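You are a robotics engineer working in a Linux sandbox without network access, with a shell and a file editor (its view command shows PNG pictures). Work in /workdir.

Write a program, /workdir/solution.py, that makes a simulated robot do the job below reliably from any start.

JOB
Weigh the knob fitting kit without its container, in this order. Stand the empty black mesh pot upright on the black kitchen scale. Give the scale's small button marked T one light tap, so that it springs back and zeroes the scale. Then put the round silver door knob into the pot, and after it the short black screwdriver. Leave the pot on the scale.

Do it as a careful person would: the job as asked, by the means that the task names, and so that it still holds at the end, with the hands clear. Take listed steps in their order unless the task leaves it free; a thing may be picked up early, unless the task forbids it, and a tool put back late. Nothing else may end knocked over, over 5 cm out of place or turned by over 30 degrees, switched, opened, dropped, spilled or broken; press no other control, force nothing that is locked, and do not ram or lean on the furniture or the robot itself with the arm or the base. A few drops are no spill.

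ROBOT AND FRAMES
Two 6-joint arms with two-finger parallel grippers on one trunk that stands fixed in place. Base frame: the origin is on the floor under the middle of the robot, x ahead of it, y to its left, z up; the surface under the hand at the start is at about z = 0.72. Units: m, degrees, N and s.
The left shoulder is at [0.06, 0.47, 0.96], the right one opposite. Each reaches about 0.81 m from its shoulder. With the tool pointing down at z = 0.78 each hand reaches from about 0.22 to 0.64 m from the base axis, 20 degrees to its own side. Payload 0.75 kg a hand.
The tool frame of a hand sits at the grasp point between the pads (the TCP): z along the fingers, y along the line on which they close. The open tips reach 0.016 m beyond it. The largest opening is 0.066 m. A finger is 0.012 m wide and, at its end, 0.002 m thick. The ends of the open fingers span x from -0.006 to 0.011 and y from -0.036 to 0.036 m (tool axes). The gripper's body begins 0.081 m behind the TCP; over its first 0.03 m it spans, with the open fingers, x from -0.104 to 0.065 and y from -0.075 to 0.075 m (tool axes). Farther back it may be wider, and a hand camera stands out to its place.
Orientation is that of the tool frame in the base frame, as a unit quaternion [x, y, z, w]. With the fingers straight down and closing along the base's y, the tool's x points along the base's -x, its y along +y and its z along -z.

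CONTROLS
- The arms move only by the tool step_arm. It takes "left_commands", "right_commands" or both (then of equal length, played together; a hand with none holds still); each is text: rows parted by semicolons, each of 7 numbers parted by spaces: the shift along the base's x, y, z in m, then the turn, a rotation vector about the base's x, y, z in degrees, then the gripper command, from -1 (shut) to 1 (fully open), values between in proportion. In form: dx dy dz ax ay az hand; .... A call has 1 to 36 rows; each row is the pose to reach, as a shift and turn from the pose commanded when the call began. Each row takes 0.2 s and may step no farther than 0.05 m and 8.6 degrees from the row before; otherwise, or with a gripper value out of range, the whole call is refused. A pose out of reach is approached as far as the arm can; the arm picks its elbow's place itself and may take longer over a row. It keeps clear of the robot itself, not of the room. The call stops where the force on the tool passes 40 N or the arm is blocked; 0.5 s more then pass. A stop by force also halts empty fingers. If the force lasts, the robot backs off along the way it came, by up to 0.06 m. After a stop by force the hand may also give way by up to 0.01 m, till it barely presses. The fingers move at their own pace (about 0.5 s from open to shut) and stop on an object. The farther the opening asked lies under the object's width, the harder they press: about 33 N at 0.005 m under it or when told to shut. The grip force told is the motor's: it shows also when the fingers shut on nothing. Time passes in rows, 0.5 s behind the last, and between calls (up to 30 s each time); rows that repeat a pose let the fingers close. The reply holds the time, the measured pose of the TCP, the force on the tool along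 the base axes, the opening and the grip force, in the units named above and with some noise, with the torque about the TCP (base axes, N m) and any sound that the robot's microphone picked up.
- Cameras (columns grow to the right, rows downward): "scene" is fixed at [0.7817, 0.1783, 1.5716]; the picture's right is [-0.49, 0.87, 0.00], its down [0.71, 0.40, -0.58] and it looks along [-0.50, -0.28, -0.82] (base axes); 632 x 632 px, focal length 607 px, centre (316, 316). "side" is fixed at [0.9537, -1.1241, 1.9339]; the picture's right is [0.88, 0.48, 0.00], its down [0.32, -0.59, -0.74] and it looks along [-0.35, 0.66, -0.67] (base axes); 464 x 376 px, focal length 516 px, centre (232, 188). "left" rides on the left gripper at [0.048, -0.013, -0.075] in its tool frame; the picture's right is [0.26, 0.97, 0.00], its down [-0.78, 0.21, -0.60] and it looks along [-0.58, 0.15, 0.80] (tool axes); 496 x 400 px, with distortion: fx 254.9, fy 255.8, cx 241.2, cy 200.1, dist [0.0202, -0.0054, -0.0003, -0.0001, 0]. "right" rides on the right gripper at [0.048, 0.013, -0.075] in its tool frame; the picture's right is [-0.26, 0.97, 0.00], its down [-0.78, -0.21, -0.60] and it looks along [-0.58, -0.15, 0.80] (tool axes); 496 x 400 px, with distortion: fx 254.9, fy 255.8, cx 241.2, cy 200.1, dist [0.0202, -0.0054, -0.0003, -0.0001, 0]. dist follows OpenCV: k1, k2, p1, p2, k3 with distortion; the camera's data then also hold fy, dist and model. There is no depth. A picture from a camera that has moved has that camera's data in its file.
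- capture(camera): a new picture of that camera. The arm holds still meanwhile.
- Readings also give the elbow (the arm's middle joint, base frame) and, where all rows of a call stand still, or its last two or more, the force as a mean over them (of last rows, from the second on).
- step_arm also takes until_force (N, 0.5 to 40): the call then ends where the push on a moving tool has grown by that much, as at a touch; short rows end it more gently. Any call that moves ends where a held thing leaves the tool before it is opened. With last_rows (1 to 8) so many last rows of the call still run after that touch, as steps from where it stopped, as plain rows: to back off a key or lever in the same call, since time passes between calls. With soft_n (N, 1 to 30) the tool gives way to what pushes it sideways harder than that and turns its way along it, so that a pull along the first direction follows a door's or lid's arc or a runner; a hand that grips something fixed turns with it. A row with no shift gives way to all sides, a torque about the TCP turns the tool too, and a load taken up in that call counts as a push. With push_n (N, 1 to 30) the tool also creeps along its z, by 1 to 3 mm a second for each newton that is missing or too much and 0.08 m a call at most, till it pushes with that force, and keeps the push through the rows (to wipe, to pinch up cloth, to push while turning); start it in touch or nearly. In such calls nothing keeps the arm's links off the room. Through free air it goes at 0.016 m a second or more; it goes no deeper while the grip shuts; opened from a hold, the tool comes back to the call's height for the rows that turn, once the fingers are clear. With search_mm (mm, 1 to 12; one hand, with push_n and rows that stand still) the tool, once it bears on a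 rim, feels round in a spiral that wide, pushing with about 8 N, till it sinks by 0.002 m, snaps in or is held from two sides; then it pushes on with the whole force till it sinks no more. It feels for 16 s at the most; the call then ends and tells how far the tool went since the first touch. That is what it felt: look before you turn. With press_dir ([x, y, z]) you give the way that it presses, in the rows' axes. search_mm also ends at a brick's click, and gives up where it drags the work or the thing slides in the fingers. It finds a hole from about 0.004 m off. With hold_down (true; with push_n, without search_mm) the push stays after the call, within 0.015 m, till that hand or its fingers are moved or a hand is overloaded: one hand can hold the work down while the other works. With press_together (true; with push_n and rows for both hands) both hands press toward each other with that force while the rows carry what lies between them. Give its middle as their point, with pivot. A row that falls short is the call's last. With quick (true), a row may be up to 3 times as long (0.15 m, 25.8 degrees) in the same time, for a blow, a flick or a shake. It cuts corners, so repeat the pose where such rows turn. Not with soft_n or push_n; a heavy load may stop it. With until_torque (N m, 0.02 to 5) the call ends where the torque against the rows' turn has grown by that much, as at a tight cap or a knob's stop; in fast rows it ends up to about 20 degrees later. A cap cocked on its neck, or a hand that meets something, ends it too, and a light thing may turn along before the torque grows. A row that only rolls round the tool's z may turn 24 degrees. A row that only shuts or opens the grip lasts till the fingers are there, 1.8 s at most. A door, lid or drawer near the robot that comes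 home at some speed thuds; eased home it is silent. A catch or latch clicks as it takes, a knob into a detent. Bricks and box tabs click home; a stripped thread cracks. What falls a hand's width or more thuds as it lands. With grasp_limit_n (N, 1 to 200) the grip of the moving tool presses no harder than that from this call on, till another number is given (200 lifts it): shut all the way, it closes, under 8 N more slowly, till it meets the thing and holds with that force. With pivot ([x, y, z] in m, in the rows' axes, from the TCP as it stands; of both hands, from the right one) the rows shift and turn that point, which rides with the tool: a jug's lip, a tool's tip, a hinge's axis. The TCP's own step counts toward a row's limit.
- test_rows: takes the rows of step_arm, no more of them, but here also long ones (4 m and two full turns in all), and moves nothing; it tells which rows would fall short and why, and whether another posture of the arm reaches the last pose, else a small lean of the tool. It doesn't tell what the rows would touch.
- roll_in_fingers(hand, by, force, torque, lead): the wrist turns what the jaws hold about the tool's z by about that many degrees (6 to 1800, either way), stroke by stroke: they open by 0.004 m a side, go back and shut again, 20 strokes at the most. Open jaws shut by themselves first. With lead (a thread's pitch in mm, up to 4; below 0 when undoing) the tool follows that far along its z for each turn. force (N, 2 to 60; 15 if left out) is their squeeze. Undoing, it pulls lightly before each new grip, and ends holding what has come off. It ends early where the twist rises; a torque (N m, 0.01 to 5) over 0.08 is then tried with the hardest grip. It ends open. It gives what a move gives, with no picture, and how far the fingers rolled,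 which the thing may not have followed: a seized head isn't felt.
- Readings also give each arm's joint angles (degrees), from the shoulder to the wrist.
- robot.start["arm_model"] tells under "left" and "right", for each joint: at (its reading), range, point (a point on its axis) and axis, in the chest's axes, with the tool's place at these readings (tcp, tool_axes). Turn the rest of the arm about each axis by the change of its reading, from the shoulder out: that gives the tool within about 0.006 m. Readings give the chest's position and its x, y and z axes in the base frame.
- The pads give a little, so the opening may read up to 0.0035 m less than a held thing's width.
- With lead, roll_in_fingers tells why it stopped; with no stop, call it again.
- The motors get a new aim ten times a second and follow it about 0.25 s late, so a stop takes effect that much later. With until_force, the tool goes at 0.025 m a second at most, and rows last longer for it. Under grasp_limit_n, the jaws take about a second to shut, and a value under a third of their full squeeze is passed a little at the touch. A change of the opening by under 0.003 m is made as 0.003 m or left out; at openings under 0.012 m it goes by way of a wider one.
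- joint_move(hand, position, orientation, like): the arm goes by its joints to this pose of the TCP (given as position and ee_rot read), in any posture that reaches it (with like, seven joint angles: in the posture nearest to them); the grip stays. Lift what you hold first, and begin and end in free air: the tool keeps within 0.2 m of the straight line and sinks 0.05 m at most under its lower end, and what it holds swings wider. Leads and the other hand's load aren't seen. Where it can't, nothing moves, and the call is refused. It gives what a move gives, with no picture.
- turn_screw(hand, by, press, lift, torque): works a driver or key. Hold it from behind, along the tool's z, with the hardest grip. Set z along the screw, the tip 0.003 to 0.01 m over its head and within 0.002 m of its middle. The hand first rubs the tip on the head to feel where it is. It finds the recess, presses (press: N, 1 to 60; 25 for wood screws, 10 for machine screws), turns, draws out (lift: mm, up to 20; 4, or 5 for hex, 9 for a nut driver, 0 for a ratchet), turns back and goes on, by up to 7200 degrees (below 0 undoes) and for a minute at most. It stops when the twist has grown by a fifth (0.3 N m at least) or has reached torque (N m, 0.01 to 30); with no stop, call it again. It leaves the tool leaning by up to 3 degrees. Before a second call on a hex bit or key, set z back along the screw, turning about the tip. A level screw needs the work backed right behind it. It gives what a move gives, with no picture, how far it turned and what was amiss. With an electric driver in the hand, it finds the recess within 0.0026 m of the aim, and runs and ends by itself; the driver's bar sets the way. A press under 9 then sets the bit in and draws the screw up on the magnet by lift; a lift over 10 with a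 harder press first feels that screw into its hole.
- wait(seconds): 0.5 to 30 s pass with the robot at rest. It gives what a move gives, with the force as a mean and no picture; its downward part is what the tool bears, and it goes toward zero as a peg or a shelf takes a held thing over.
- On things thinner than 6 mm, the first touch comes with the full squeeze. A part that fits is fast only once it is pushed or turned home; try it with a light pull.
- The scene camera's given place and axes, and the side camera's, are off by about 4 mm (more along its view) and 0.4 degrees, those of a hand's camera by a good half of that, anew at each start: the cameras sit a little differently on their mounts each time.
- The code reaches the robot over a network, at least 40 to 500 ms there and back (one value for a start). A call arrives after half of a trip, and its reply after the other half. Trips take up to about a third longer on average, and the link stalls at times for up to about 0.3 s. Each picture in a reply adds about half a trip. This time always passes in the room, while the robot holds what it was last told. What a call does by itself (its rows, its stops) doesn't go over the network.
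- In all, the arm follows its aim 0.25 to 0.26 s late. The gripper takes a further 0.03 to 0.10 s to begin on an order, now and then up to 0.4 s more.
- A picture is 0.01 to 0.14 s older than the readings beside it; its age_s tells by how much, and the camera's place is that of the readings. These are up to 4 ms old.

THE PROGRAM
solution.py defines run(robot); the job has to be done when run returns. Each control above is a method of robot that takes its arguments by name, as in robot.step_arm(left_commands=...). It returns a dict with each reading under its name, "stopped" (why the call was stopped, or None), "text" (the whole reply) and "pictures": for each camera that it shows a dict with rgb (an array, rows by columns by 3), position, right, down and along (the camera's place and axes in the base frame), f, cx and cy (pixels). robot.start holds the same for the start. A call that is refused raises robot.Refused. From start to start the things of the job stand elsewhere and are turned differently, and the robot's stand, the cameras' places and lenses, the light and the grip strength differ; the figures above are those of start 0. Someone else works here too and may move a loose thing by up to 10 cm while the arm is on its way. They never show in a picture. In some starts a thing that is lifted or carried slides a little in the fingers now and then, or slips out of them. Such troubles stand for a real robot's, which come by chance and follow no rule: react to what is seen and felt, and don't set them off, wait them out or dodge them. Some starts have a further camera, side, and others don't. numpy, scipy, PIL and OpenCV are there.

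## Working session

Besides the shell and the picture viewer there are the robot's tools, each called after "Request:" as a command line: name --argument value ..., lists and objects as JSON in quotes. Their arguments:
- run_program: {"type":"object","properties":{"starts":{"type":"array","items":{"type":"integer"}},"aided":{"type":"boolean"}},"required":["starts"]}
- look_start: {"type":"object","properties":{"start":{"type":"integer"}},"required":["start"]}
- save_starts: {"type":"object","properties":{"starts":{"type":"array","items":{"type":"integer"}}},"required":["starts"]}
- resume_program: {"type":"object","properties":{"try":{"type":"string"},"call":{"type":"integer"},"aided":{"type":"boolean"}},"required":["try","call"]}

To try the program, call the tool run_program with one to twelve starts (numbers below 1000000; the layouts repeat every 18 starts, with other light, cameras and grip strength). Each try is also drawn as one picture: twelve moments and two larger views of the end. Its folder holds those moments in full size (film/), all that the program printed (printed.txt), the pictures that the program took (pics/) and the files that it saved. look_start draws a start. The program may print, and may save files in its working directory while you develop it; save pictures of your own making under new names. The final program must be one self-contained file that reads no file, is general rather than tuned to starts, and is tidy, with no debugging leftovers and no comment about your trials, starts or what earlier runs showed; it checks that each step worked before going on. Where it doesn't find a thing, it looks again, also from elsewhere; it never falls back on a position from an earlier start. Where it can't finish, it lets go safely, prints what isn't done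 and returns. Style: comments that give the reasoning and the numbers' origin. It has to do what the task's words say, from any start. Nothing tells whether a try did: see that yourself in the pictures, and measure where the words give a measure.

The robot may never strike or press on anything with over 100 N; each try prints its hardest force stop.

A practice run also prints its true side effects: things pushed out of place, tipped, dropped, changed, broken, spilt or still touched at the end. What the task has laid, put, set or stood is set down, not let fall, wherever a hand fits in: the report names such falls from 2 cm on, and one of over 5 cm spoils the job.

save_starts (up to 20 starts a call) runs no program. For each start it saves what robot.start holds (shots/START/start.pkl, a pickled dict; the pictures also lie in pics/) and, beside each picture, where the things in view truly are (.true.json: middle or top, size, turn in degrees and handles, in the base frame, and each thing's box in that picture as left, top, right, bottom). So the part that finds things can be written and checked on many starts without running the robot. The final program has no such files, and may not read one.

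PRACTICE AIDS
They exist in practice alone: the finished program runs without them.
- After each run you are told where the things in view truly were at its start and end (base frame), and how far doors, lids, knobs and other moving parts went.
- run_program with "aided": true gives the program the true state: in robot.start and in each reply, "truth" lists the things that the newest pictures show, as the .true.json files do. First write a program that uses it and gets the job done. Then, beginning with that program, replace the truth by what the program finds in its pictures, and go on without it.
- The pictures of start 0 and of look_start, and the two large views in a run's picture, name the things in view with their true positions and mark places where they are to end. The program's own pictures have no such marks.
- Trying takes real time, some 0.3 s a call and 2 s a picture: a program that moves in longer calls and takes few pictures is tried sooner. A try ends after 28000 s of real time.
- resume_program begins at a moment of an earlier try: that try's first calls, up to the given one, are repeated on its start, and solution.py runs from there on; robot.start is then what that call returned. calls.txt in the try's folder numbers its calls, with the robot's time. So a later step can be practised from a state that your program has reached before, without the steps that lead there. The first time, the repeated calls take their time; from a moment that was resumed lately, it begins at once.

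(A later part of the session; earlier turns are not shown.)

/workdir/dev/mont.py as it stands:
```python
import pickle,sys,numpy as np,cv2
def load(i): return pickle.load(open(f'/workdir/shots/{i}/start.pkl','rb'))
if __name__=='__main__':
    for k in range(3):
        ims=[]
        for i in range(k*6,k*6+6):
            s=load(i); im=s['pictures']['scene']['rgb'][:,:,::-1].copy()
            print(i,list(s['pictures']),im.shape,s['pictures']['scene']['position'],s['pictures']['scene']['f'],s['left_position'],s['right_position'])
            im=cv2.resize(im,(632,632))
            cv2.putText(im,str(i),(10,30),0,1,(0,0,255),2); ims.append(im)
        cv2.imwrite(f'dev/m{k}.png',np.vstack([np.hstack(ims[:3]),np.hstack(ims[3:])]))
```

View /workdir/dev/m0.png

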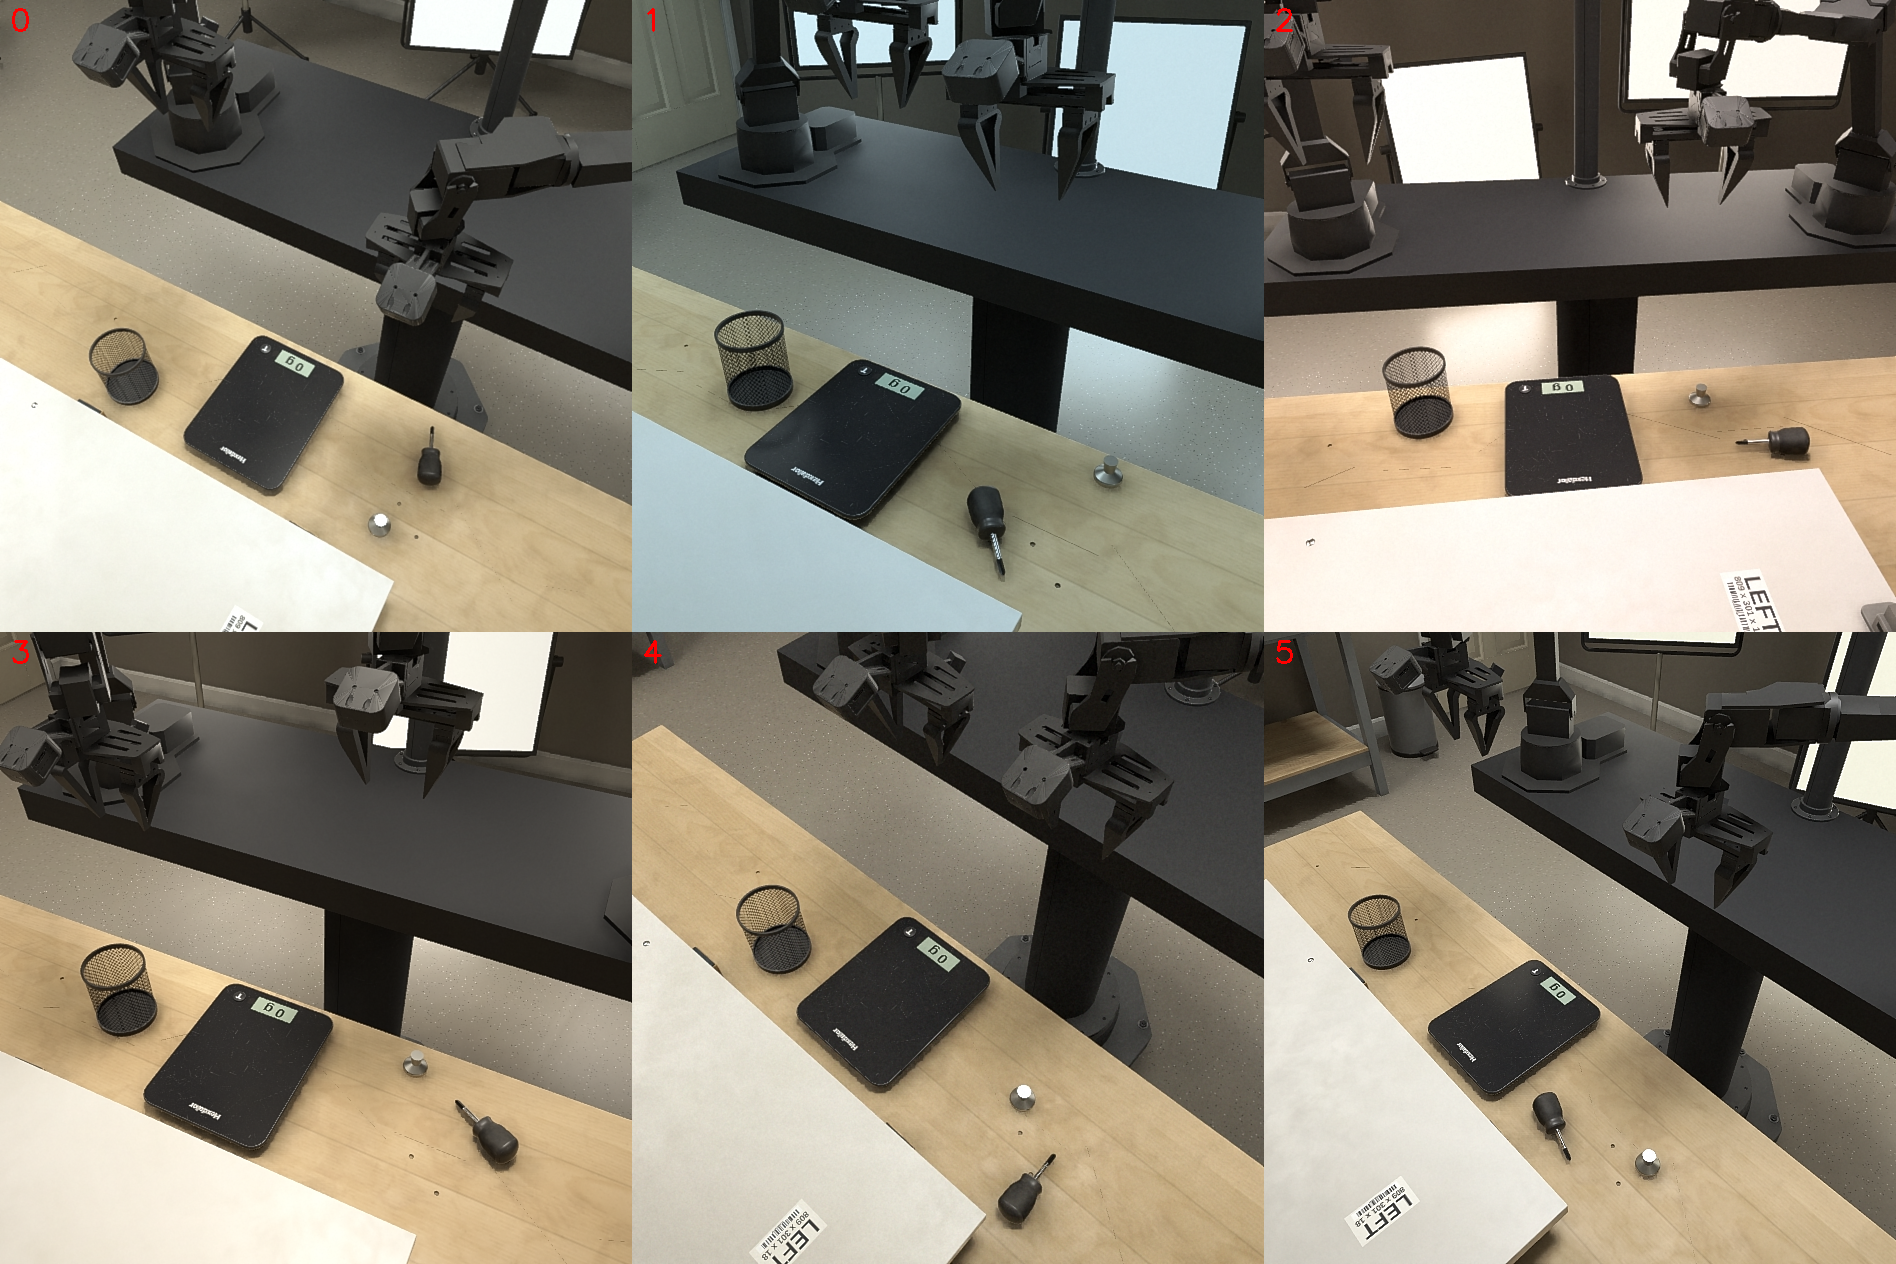

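View /workdir/dev/m1.png

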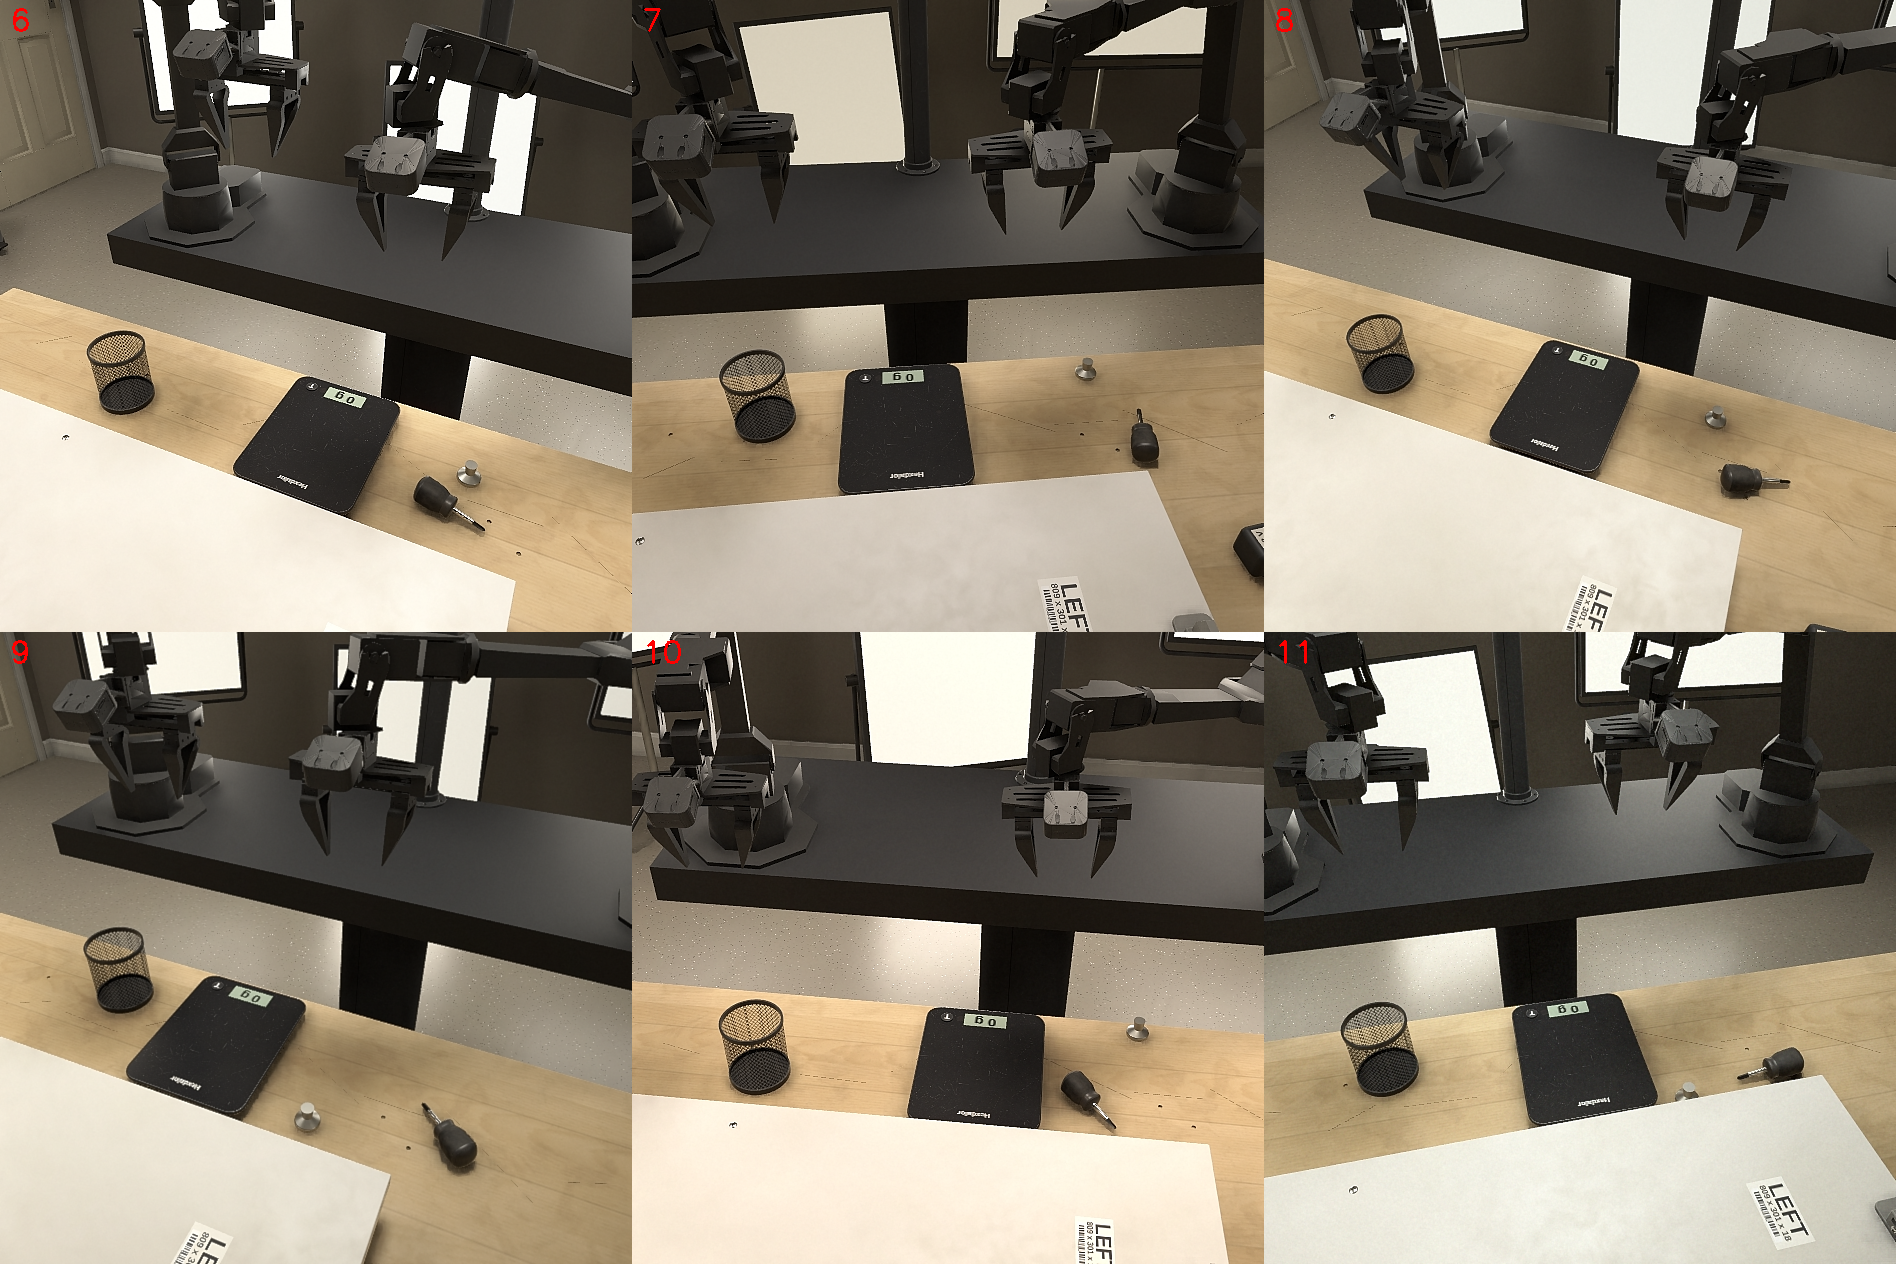

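View /workdir/dev/m2.png

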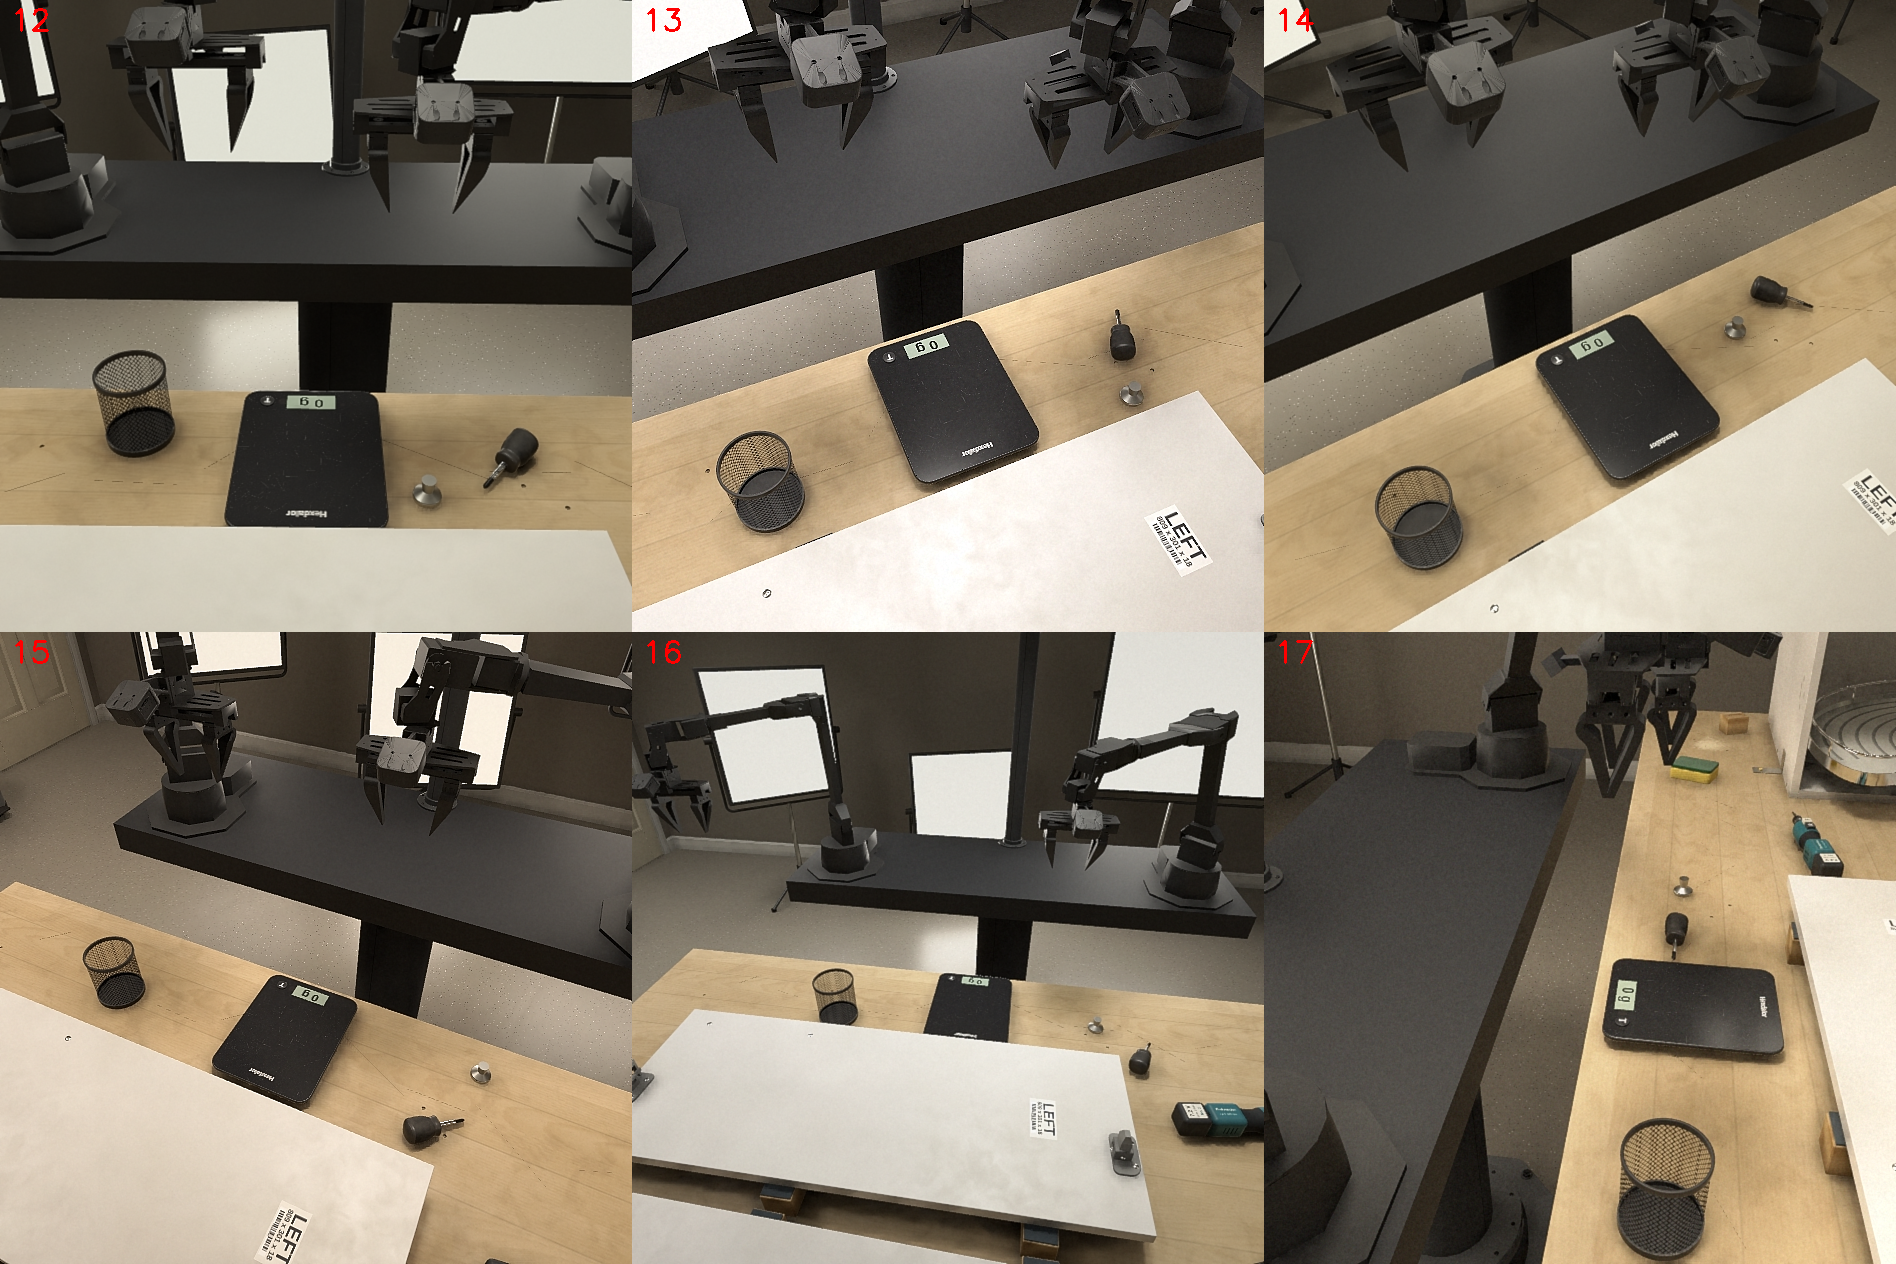

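```bash
cd /workdir; cat > dev/truth.py <<'E'
import json,glob
def truth(i):
    d={}
    for f in sorted(glob.glob(f'/workdir/shots/{i}/pics/*.true.json')):
        for t in json.load(open(f))['things']: d[t['name']]=t
    return d
if __name__=='__main__':
    for i in range(18):
        d=truth(i); print(i)
        for k,t in d.items(): print('   ',k,{a:b for a,b in t.items() if a not in('name','box','moves','axis','now')})
E
python3 dev/truth.py | sed "s/'//g"
```

```text
0
    pen pot {centre: [0.513, -0.312, 0.769], size: [0.08, 0.08, 0.098], yaw: -76.0, tilt: 0, foot_top_z: [0.72, 0.818]}
    kitchen scale pan {top: [0.468, -0.1, 0.738], size: [0.146, 0.14], yaw: -90.0}
    kitchen scale tare button {centre: [0.364, -0.155, 0.739], handles: [[0.364, -0.155, 0.741]], shut_open: [0.0, 0.002]}
    spare door knob {centre: [0.522, 0.129, 0.734], size: [0.032, 0.032, 0.028], yaw: 123.0, tilt: 0, foot_top_z: [0.72, 0.748]}
    stubby screwdriver {centre: [0.395, 0.149, 0.736], size: [0.095, 0.036, 0.033], yaw: -160.0, tilt: 0, foot_top_z: [0.72, 0.753], handles: [[0.419, 0.158, 0.736]]}
    kitchen scale {centre: [0.45, -0.1, 0.729], size: [0.17, 0.22, 0.018], yaw: -90.0, tilt: 0, foot_top_z: [0.72, 0.738]}
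1
    pen pot {centre: [0.447, -0.16, 0.769], size: [0.08, 0.08, 0.098], yaw: 10.0, tilt: 0, foot_top_z: [0.72, 0.818]}
    kitchen scale pan {top: [0.468, 0.0, 0.738], size: [0.146, 0.14], yaw: -90.0}
    kitchen scale tare button {centre: [0.364, -0.055, 0.739], handles: [[0.364, -0.055, 0.741]], shut_open: [0.0, 0.002]}
    spare door knob {centre: [0.358, 0.274, 0.734], size: [0.032, 0.032, 0.028], yaw: -78.0, tilt: 0, foot_top_z: [0.72, 0.748]}
    stubby screwdriver {centre: [0.496, 0.202, 0.736], size: [0.095, 0.036, 0.033], yaw: 42.0, tilt: 0, foot_top_z: [0.72, 0.753], handles: [[0.477, 0.184, 0.736]]}
    kitchen scale {centre: [0.45, 0.0, 0.729], size: [0.17, 0.22, 0.018], yaw: -90.0, tilt: 0, foot_top_z: [0.72, 0.738]}
2
    pen pot {centre: [0.391, -0.299, 0.769], size: [0.08, 0.08, 0.098], yaw: -30.0, tilt: 0, foot_top_z: [0.72, 0.818]}
    kitchen scale pan {top: [0.468, -0.1, 0.738], size: [0.146, 0.14], yaw: -90.0}
    kitchen scale tare button {centre: [0.364, -0.155, 0.739], handles: [[0.364, -0.155, 0.741]], shut_open: [0.0, 0.002]}
    spare door knob {centre: [0.396, 0.099, 0.734], size: [0.032, 0.032, 0.028], yaw: -78.0, tilt: 0, foot_top_z: [0.72, 0.748]}
    stubby screwdriver {centre: [0.498, 0.168, 0.736], size: [0.095, 0.036, 0.033], yaw: -100.0, tilt: 0, foot_top_z: [0.72, 0.753], handles: [[0.502, 0.194, 0.736]]}
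    kitchen scale {centre: [0.45, -0.1, 0.729], size: [0.17, 0.22, 0.018], yaw: -90.0, tilt: 0, foot_top_z: [0.72, 0.738]}
3
    pen pot {centre: [0.445, -0.189, 0.769], size: [0.08, 0.08, 0.098], yaw: -102.0, tilt: 0, foot_top_z: [0.72, 0.818]}
    kitchen scale pan {top: [0.468, 0.0, 0.738], size: [0.146, 0.14], yaw: -90.0}
    kitchen scale tare button {centre: [0.364, -0.055, 0.739], handles: [[0.364, -0.055, 0.741]], shut_open: [0.0, 0.002]}
    spare door knob {centre: [0.361, 0.203, 0.734], size: [0.032, 0.032, 0.028], yaw: 148.0, tilt: 0, foot_top_z: [0.72, 0.748]}
    stubby screwdriver {centre: [0.416, 0.304, 0.736], size: [0.095, 0.036, 0.033], yaw: -123.0, tilt: 0, foot_top_z: [0.72, 0.753], handles: [[0.43, 0.326, 0.736]]}
    kitchen scale {centre: [0.45, 0.0, 0.729], size: [0.17, 0.22, 0.018], yaw: -90.0, tilt: 0, foot_top_z: [0.72, 0.738]}
    left door panel {centre: [0.746, -0.125, 0.78], size: [0.301, 0.809, 0.109], yaw: 1.0, tilt: 180, foot_top_z: [0.725, 0.834], handles: [[0.633, -0.377, 0.732]]}
4
    pen pot {centre: [0.549, -0.177, 0.769], size: [0.08, 0.08, 0.098], yaw: -118.0, tilt: 0, foot_top_z: [0.72, 0.818]}
    kitchen scale pan {top: [0.518, 0.0, 0.738], size: [0.146, 0.14], yaw: -90.0}
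    kitchen scale tare button {centre: [0.414, -0.055, 0.739], handles: [[0.414, -0.055, 0.741]], shut_open: [0.0, 0.002]}
    spare door knob {centre: [0.496, 0.216, 0.734], size: [0.032, 0.032, 0.028], yaw: 30.0, tilt: 0, foot_top_z: [0.72, 0.748]}
    stubby screwdriver {centre: [0.572, 0.288, 0.736], size: [0.095, 0.036, 0.033], yaw: -178.0, tilt: 0, foot_top_z: [0.72, 0.753], handles: [[0.598, 0.289, 0.736]]}
    kitchen scale {centre: [0.5, 0.0, 0.729], size: [0.17, 0.22, 0.018], yaw: -90.0, tilt: 0, foot_top_z: [0.72, 0.738]}
5
    pen pot {centre: [0.564, -0.327, 0.769], size: [0.08, 0.08, 0.098], yaw: 130.0, tilt: 0, foot_top_z: [0.72, 0.818]}
    kitchen scale pan {top: [0.518, -0.05, 0.738], size: [0.146, 0.14], yaw: -90.0}
    kitchen scale tare button {centre: [0.414, -0.105, 0.739], handles: [[0.414, -0.105, 0.741]], shut_open: [0.0, 0.002]}
    spare door knob {centre: [0.517, 0.239, 0.734], size: [0.032, 0.032, 0.028], yaw: 33.0, tilt: 0, foot_top_z: [0.72, 0.748]}
    stubby screwdriver {centre: [0.571, 0.125, 0.736], size: [0.095, 0.036, 0.033], yaw: 72.0, tilt: 0, foot_top_z: [0.72, 0.753], handles: [[0.563, 0.1, 0.736]]}
    kitchen scale {centre: [0.5, -0.05, 0.729], size: [0.17, 0.22, 0.018], yaw: -90.0, tilt: 0, foot_top_z: [0.72, 0.738]}
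6
    pen pot {centre: [0.435, -0.363, 0.769], size: [0.08, 0.08, 0.098], yaw: -102.0, tilt: 0, foot_top_z: [0.72, 0.818]}
    kitchen scale pan {top: [0.418, -0.05, 0.738], size: [0.146, 0.14], yaw: -90.0}
    kitchen scale tare button {centre: [0.314, -0.105, 0.739], handles: [[0.314, -0.105, 0.741]], shut_open: [0.0, 0.002]}
    spare door knob {centre: [0.375, 0.152, 0.734], size: [0.032, 0.032, 0.028], yaw: -43.0, tilt: 0, foot_top_z: [0.72, 0.748]}
    stubby screwdriver {centre: [0.439, 0.142, 0.736], size: [0.095, 0.036, 0.033], yaw: 77.0, tilt: 0, foot_top_z: [0.72, 0.753], handles: [[0.433, 0.117, 0.736]]}
    kitchen scale {centre: [0.4, -0.05, 0.729], size: [0.17, 0.22, 0.018], yaw: -90.0, tilt: 0, foot_top_z: [0.72, 0.738]}
7
    pen pot {centre: [0.367, -0.243, 0.769], size: [0.08, 0.08, 0.098], yaw: -23.0, tilt: 0, foot_top_z: [0.72, 0.818]}
    kitchen scale pan {top: [0.418, -0.05, 0.738], size: [0.146, 0.14], yaw: -90.0}
    kitchen scale tare button {centre: [0.314, -0.105, 0.739], handles: [[0.314, -0.105, 0.741]], shut_open: [0.0, 0.002]}
    spare door knob {centre: [0.315, 0.226, 0.734], size: [0.032, 0.032, 0.028], yaw: 78.0, tilt: 0, foot_top_z: [0.72, 0.748]}
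    stubby screwdriver {centre: [0.442, 0.267, 0.736], size: [0.095, 0.036, 0.033], yaw: 166.0, tilt: 0, foot_top_z: [0.72, 0.753], handles: [[0.467, 0.261, 0.736]]}
    kitchen scale {centre: [0.4, -0.05, 0.729], size: [0.17, 0.22, 0.018], yaw: -90.0, tilt: 0, foot_top_z: [0.72, 0.738]}
    left door panel {centre: [0.696, -0.175, 0.78], size: [0.301, 0.809, 0.109], yaw: 1.0, tilt: 180, foot_top_z: [0.725, 0.834], handles: [[0.583, -0.427, 0.732]]}
    padded batten {centre: [0.7, 0.095, 0.743], size: [0.045, 0.33, 0.046], yaw: -91.0, tilt: 0, foot_top_z: [0.72, 0.766]}
8
    pen pot {centre: [0.497, -0.346, 0.769], size: [0.08, 0.08, 0.098], yaw: 95.0, tilt: 0, foot_top_z: [0.72, 0.818]}
    kitchen scale pan {top: [0.468, -0.05, 0.738], size: [0.146, 0.14], yaw: -90.0}
    kitchen scale tare button {centre: [0.364, -0.105, 0.739], handles: [[0.364, -0.105, 0.741]], shut_open: [0.0, 0.002]}
    spare door knob {centre: [0.398, 0.166, 0.734], size: [0.032, 0.032, 0.028], yaw: 4.0, tilt: 0, foot_top_z: [0.72, 0.748]}
    stubby screwdriver {centre: [0.484, 0.237, 0.736], size: [0.095, 0.036, 0.033], yaw: 112.0, tilt: 0, foot_top_z: [0.72, 0.753], handles: [[0.494, 0.213, 0.736]]}
    kitchen scale {centre: [0.45, -0.05, 0.729], size: [0.17, 0.22, 0.018], yaw: -90.0, tilt: 0, foot_top_z: [0.72, 0.738]}
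    left door panel {centre: [0.746, -0.175, 0.78], size: [0.301, 0.809, 0.109], yaw: 1.0, tilt: 180, foot_top_z: [0.725, 0.834], handles: [[0.633, -0.427, 0.732]]}
9
    pen pot {centre: [0.418, -0.283, 0.769], size: [0.08, 0.08, 0.098], yaw: -35.0, tilt: 0, foot_top_z: [0.72, 0.818]}
    kitchen scale pan {top: [0.468, -0.1, 0.738], size: [0.146, 0.14], yaw: -90.0}
    kitchen scale tare button {centre: [0.364, -0.155, 0.739], handles: [[0.364, -0.155, 0.741]], shut_open: [0.0, 0.002]}
    spare door knob {centre: [0.523, 0.058, 0.734], size: [0.032, 0.032, 0.028], yaw: -23.0, tilt: 0, foot_top_z: [0.72, 0.748]}
    stubby screwdriver {centre: [0.479, 0.213, 0.736], size: [0.095, 0.036, 0.033], yaw: -133.0, tilt: 0, foot_top_z: [0.72, 0.753], handles: [[0.497, 0.232, 0.736]]}
    kitchen scale {centre: [0.45, -0.1, 0.729], size: [0.17, 0.22, 0.018], yaw: -90.0, tilt: 0, foot_top_z: [0.72, 0.738]}
10
    pen pot {centre: [0.487, -0.345, 0.769], size: [0.08, 0.08, 0.098], yaw: 76.0, tilt: 0, foot_top_z: [0.72, 0.818]}
    kitchen scale pan {top: [0.468, -0.05, 0.738], size: [0.146, 0.14], yaw: -90.0}
    kitchen scale tare button {centre: [0.364, -0.105, 0.739], handles: [[0.364, -0.105, 0.741]], shut_open: [0.0, 0.002]}
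    spare door knob {centre: [0.346, 0.167, 0.734], size: [0.032, 0.032, 0.028], yaw: -121.0, tilt: 0, foot_top_z: [0.72, 0.748]}
    stubby screwdriver {centre: [0.495, 0.099, 0.736], size: [0.095, 0.036, 0.033], yaw: 42.0, tilt: 0, foot_top_z: [0.72, 0.753], handles: [[0.476, 0.082, 0.736]]}
    kitchen scale {centre: [0.45, -0.05, 0.729], size: [0.17, 0.22, 0.018], yaw: -90.0, tilt: 0, foot_top_z: [0.72, 0.738]}
    padded batten {centre: [0.75, -0.265, 0.743], size: [0.045, 0.33, 0.046], yaw: -89.0, tilt: 0, foot_top_z: [0.72, 0.766]}
    left door release clip {centre: [0.772, -0.565, 0.812], handles: [[0.77, -0.565, 0.794]], pivot: [0.771, -0.565, 0.805], shut_open: [0.0, 16.0]}
11
    pen pot {centre: [0.421, -0.263, 0.769], size: [0.08, 0.08, 0.098], yaw: 0.0, tilt: 0, foot_top_z: [0.72, 0.818]}
    kitchen scale pan {top: [0.468, 0.0, 0.738], size: [0.146, 0.14], yaw: -90.0}
    kitchen scale tare button {centre: [0.364, -0.055, 0.739], handles: [[0.364, -0.055, 0.741]], shut_open: [0.0, 0.002]}
    spare door knob {centre: [0.549, 0.124, 0.734], size: [0.032, 0.032, 0.028], yaw: -77.0, tilt: 0, foot_top_z: [0.72, 0.748]}
    stubby screwdriver {centre: [0.53, 0.248, 0.736], size: [0.095, 0.036, 0.033], yaw: -85.0, tilt: 0, foot_top_z: [0.72, 0.753], handles: [[0.528, 0.274, 0.736]]}
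    kitchen scale {centre: [0.45, 0.0, 0.729], size: [0.17, 0.22, 0.018], yaw: -90.0, tilt: 0, foot_top_z: [0.72, 0.738]}
12
    pen pot {centre: [0.407, -0.256, 0.769], size: [0.08, 0.08, 0.098], yaw: -66.0, tilt: 0, foot_top_z: [0.72, 0.818]}
    kitchen scale pan {top: [0.468, -0.05, 0.738], size: [0.146, 0.14], yaw: -90.0}
    kitchen scale tare button {centre: [0.364, -0.105, 0.739], handles: [[0.364, -0.105, 0.741]], shut_open: [0.0, 0.002]}
    spare door knob {centre: [0.5, 0.08, 0.734], size: [0.032, 0.032, 0.028], yaw: -125.0, tilt: 0, foot_top_z: [0.72, 0.748]}
    stubby screwdriver {centre: [0.456, 0.175, 0.736], size: [0.095, 0.036, 0.033], yaw: -42.0, tilt: 0, foot_top_z: [0.72, 0.753], handles: [[0.437, 0.192, 0.736]]}
    kitchen scale {centre: [0.45, -0.05, 0.729], size: [0.17, 0.22, 0.018], yaw: -90.0, tilt: 0, foot_top_z: [0.72, 0.738]}
13
    pen pot {centre: [0.45, -0.355, 0.769], size: [0.08, 0.08, 0.098], yaw: -45.0, tilt: 0, foot_top_z: [0.72, 0.818]}
    kitchen scale pan {top: [0.418, -0.1, 0.738], size: [0.146, 0.14], yaw: -90.0}
    kitchen scale tare button {centre: [0.314, -0.155, 0.739], handles: [[0.314, -0.155, 0.741]], shut_open: [0.0, 0.002]}
    spare door knob {centre: [0.488, 0.128, 0.734], size: [0.032, 0.032, 0.028], yaw: -179.0, tilt: 0, foot_top_z: [0.72, 0.748]}
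    stubby screwdriver {centre: [0.392, 0.167, 0.736], size: [0.095, 0.036, 0.033], yaw: 154.0, tilt: 0, foot_top_z: [0.72, 0.753], handles: [[0.415, 0.156, 0.736]]}
    kitchen scale {centre: [0.4, -0.1, 0.729], size: [0.17, 0.22, 0.018], yaw: -90.0, tilt: 0, foot_top_z: [0.72, 0.738]}
14
    pen pot {centre: [0.448, -0.354, 0.769], size: [0.08, 0.08, 0.098], yaw: -94.0, tilt: 0, foot_top_z: [0.72, 0.818]}
    kitchen scale pan {top: [0.418, -0.05, 0.738], size: [0.146, 0.14], yaw: -90.0}
    kitchen scale tare button {centre: [0.314, -0.105, 0.739], handles: [[0.314, -0.105, 0.741]], shut_open: [0.0, 0.002]}
    spare door knob {centre: [0.388, 0.148, 0.734], size: [0.032, 0.032, 0.028], yaw: 0.0, tilt: 0, foot_top_z: [0.72, 0.748]}
    stubby screwdriver {centre: [0.376, 0.245, 0.736], size: [0.095, 0.036, 0.033], yaw: 39.0, tilt: 0, foot_top_z: [0.72, 0.753], handles: [[0.356, 0.229, 0.736]]}
    kitchen scale {centre: [0.4, -0.05, 0.729], size: [0.17, 0.22, 0.018], yaw: -90.0, tilt: 0, foot_top_z: [0.72, 0.738]}
15
    pen pot {centre: [0.484, -0.364, 0.769], size: [0.08, 0.08, 0.098], yaw: 82.0, tilt: 0, foot_top_z: [0.72, 0.818]}
    kitchen scale pan {top: [0.468, -0.05, 0.738], size: [0.146, 0.14], yaw: -90.0}
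    kitchen scale tare button {centre: [0.364, -0.105, 0.739], handles: [[0.364, -0.105, 0.741]], shut_open: [0.0, 0.002]}
    spare door knob {centre: [0.389, 0.254, 0.734], size: [0.032, 0.032, 0.028], yaw: -69.0, tilt: 0, foot_top_z: [0.72, 0.748]}
    stubby screwdriver {centre: [0.508, 0.213, 0.736], size: [0.095, 0.036, 0.033], yaw: 131.0, tilt: 0, foot_top_z: [0.72, 0.753], handles: [[0.525, 0.193, 0.736]]}
    kitchen scale {centre: [0.45, -0.05, 0.729], size: [0.17, 0.22, 0.018], yaw: -90.0, tilt: 0, foot_top_z: [0.72, 0.738]}
16
    pen pot {centre: [0.559, -0.325, 0.769], size: [0.08, 0.08, 0.098], yaw: 151.0, tilt: 0, foot_top_z: [0.72, 0.818]}
    kitchen scale pan {top: [0.518, -0.05, 0.738], size: [0.146, 0.14], yaw: -90.0}
    kitchen scale tare button {centre: [0.414, -0.105, 0.739], handles: [[0.414, -0.105, 0.741]], shut_open: [0.0, 0.002]}
    spare door knob {centre: [0.511, 0.211, 0.734], size: [0.032, 0.032, 0.028], yaw: 131.0, tilt: 0, foot_top_z: [0.72, 0.748]}
    stubby screwdriver {centre: [0.583, 0.291, 0.736], size: [0.095, 0.036, 0.033], yaw: 154.0, tilt: 0, foot_top_z: [0.72, 0.753], handles: [[0.606, 0.28, 0.736]]}
    kitchen scale {centre: [0.5, -0.05, 0.729], size: [0.17, 0.22, 0.018], yaw: -90.0, tilt: 0, foot_top_z: [0.72, 0.738]}
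17
    pen pot {centre: [0.373, -0.368, 0.769], size: [0.08, 0.08, 0.098], yaw: -94.0, tilt: 0, foot_top_z: [0.72, 0.818]}
    kitchen scale pan {top: [0.418, -0.05, 0.738], size: [0.146, 0.14], yaw: -90.0}
    kitchen scale tare button {centre: [0.314, -0.105, 0.739], handles: [[0.314, -0.105, 0.741]], shut_open: [0.0, 0.002]}
    spare door knob {centre: [0.384, 0.258, 0.734], size: [0.032, 0.032, 0.028], yaw: -50.0, tilt: 0, foot_top_z: [0.72, 0.748]}
    stubby screwdriver {centre: [0.375, 0.101, 0.736], size: [0.095, 0.036, 0.033], yaw: -91.0, tilt: 0, foot_top_z: [0.72, 0.753], handles: [[0.375, 0.127, 0.736]]}
    kitchen scale {centre: [0.4, -0.05, 0.729], size: [0.17, 0.22, 0.018], yaw: -90.0, tilt: 0, foot_top_z: [0.72, 0.738]}
```

```bash
cd /workdir; cat > dev/t1.py <<'E'
import sys; sys.path.insert(0,'dev')
from mont import *
a=[]
for i in (1,7):
    s=load(i); a.append(np.hstack([s['pictures'][c]['rgb'][:,:,::-1] for c in('left','right')]))
top=np.vstack(a)
s=load(17); c1=cv2.resize(s['pictures']['scene']['rgb'][0:200,270:470,::-1],None,fx=2,fy=2,interpolation=cv2.INTER_CUBIC)
s=load(12); c2=cv2.resize(s['pictures']['scene']['rgb'][30:230,335:535,::-1],None,fx=2,fy=2,interpolation=cv2.INTER_CUBIC)
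g=lambda x:(255*(x/255.)**.6).astype(np.uint8)
cv2.imwrite('dev/v.png',np.hstack([top,np.vstack([g(c1),g(c2)])]))
E
python3 dev/t1.py
```

```text
(no output)
```

View /workdir/dev/v.png

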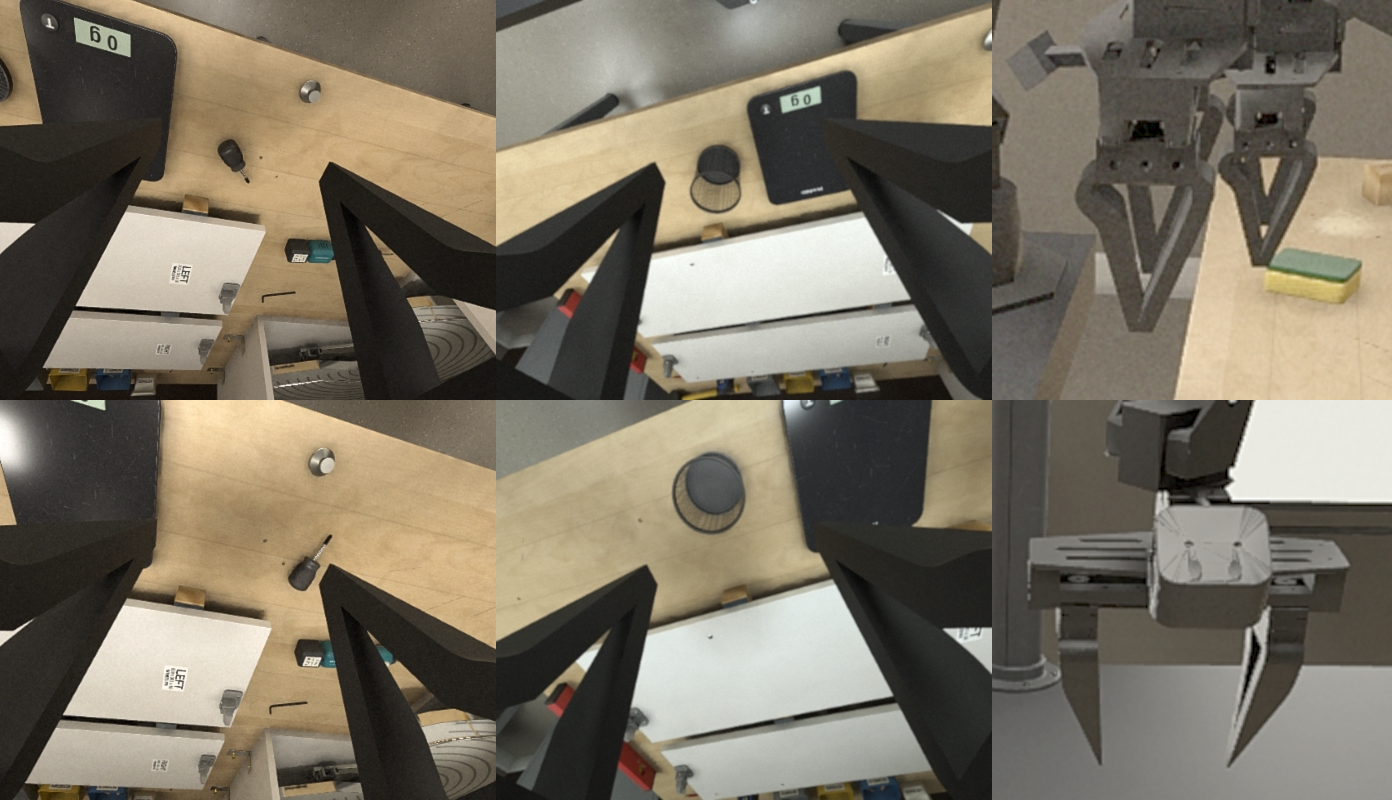

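```bash
cd /workdir; cat > dev/lib0.py <<'E'
import pickle, numpy as np
from scipy.spatial.transform import Rotation as Rot
np.set_printoptions(precision=4, suppress=True, linewidth=160)
SH={'left':np.array([.06,.47,.96]),'right':np.array([.06,-.47,.96])}
DOWN=np.diag([-1.,1,-1])
LOG=[]
def Rz(a): return Rot.from_euler('z',a,degrees=True).as_matrix()
def Ry(a): return Rot.from_euler('y',a,degrees=True).as_matrix()
def tool(az,lean=0,roll=0):
    # hand heading az (tool -x outward), fingers leaning outward by lean
    return Rz(az)@Ry(-lean)@DOWN@Rz(roll)
def azim(h,p): return np.degrees(np.arctan2(p[1]-SH[h][1],p[0]-SH[h][0]))
class Arm:
    def __init__(s,robot,h):
        s.r=robot; s.h=h; s.take(robot.start); s.cp=s.p.copy(); s.cR=s.R.copy(); s.g=1.
    def take(s,rep):
        s.rep=rep; s.p=np.array(rep[s.h+'_position']); s.R=Rot.from_quat(rep[s.h+'_ee_rot']).as_matrix()
    def rows(s,pts,**kw):
        rows=[]
        for p,R,g in pts:
            rows.append(' '.join('%.5f'%v for v in [*(p-s.cp),*Rot.from_matrix(R@s.cR.T).as_rotvec(degrees=True),g]))
        rep=s.r.step_arm(**{s.h+'_commands':';'.join(rows)},**kw)
        s.cp,s.cR,s.g=pts[-1]; s.take(rep)
        return rep
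    def go(s,p=None,R=None,g=None,step=.03,turn=7,hold=1,**kw):
        p=s.cp if p is None else np.array(p,float); R=s.cR if R is None else R; g=s.g if g is None else g
        rv=Rot.from_matrix(R@s.cR.T).as_rotvec(degrees=True)
        n=max(1,int(np.ceil(max(np.linalg.norm(p-s.cp)/step,np.linalg.norm(rv)/turn))))
        pts=[(s.cp+(p-s.cp)*k/n,Rot.from_rotvec(rv*k/n,degrees=True).as_matrix()@s.cR,g) for k in range(1,n+1)]
        pts+=[pts[-1]]*hold
        while pts:
            rep=s.rows(pts[:36],**kw); pts=pts[36:]
            if rep['stopped']: break
        s.show(); return rep
    def show(s):
        r=s.rep;h=s.h
        print(h,'t%.1f'%r['time_s'],'cmd',s.cp,'err',(s.p-s.cp)*1e3,'rot',Rot.from_matrix(s.R@s.cR.T).as_rotvec(degrees=True).round(1),'F',r[h+'_wrist_force'],'w',r[h+'_grip_width'],r[h+'_finger_force'],'q',r[h+'_joint angles'],r['stopped'] or '')
def snap(robot,cam,tag=''):
    rep=robot.capture(camera=cam); LOG.append((tag,cam,rep)); return rep
def dump(robot): pickle.dump((robot.start,LOG),open('log.pkl','wb'))
def true(robot):
    return {t['name']:t for t in robot.start['truth']} if isinstance(robot.start['truth'],list) else robot.start['truth']
E
cat > dev/e1.py <<'E'
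def run(robot):
    print(type(robot.start['truth']), str(robot.start['truth'])[:300])
    T=true(robot)
    L=Arm(robot,'left'); R=Arm(robot,'right')
    sc=np.array(T['kitchen scale']['centre']); kn=np.array(T['spare door knob']['centre']); pot=np.array(T['pen pot']['centre']); sd=np.array(T['stubby screwdriver']['centre'])
    rep=R.go([.33,-.5,1.0],tool(0)); print(rep['text'], rep.keys(), rep['pictures'].keys())
    for p,lean,da,g in [([sc[0]-.02,sc[1]+.12,.95],10,0,1),([sc[0],sc[1]+.05,.9],25,0,1),([sc[0],sc[1]+.05,.85],25,0,-1),([sc[0],sc[1]+.05,.85],35,30,-1),([sc[0],sc[1]+.05,.85],45,-30,0),([sc[0]-.05,sc[1]+.1,.85],10,50,0),([sc[0]-.05,sc[1]+.1,.80],10,0,1)]:
        L.go(p,tool(azim('left',p)+da,lean),g,hold=2); snap(robot,'left','scale'); snap(robot,'scene','scale')
    for o,tag in((kn,'knob'),(sd,'sd')):
      for z in(.9,.82,.78):
        p=[o[0],o[1],z]; L.go(p,tool(azim('left',p)),1,hold=2); snap(robot,'left',tag)
    L.go([.33,.4,1.0],tool(0))
    for z in(1.0,.92,.86):
        p=[pot[0],pot[1],z]; R.go(p,tool(azim('right',p)),1,hold=2); snap(robot,'right','pot')
    R.go([pot[0],pot[1],.95])
    for p,lean,da,g in [([sc[0]-.02,sc[1]-.08,.95],10,0,1),([sc[0],sc[1]-.03,.88],20,0,1),([sc[0]-.086,sc[1]-.055,.85],0,0,-1),([sc[0]-.086,sc[1]-.055,.80],0,0,-1),([sc[0]-.086,sc[1]-.055,.775],0,0,-1),([sc[0]-.086,sc[1]-.055,.80],0,120,-1),([sc[0]-.086,sc[1]-.055,.80],0,-120,-1)]:
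        R.go(p,tool(azim('right',p)+da,lean),g,hold=2); snap(robot,'right','scale'); snap(robot,'scene','scale')
    dump(robot)
E
cat dev/lib0.py dev/e1.py > solution.py
```

```text
(no output)
```

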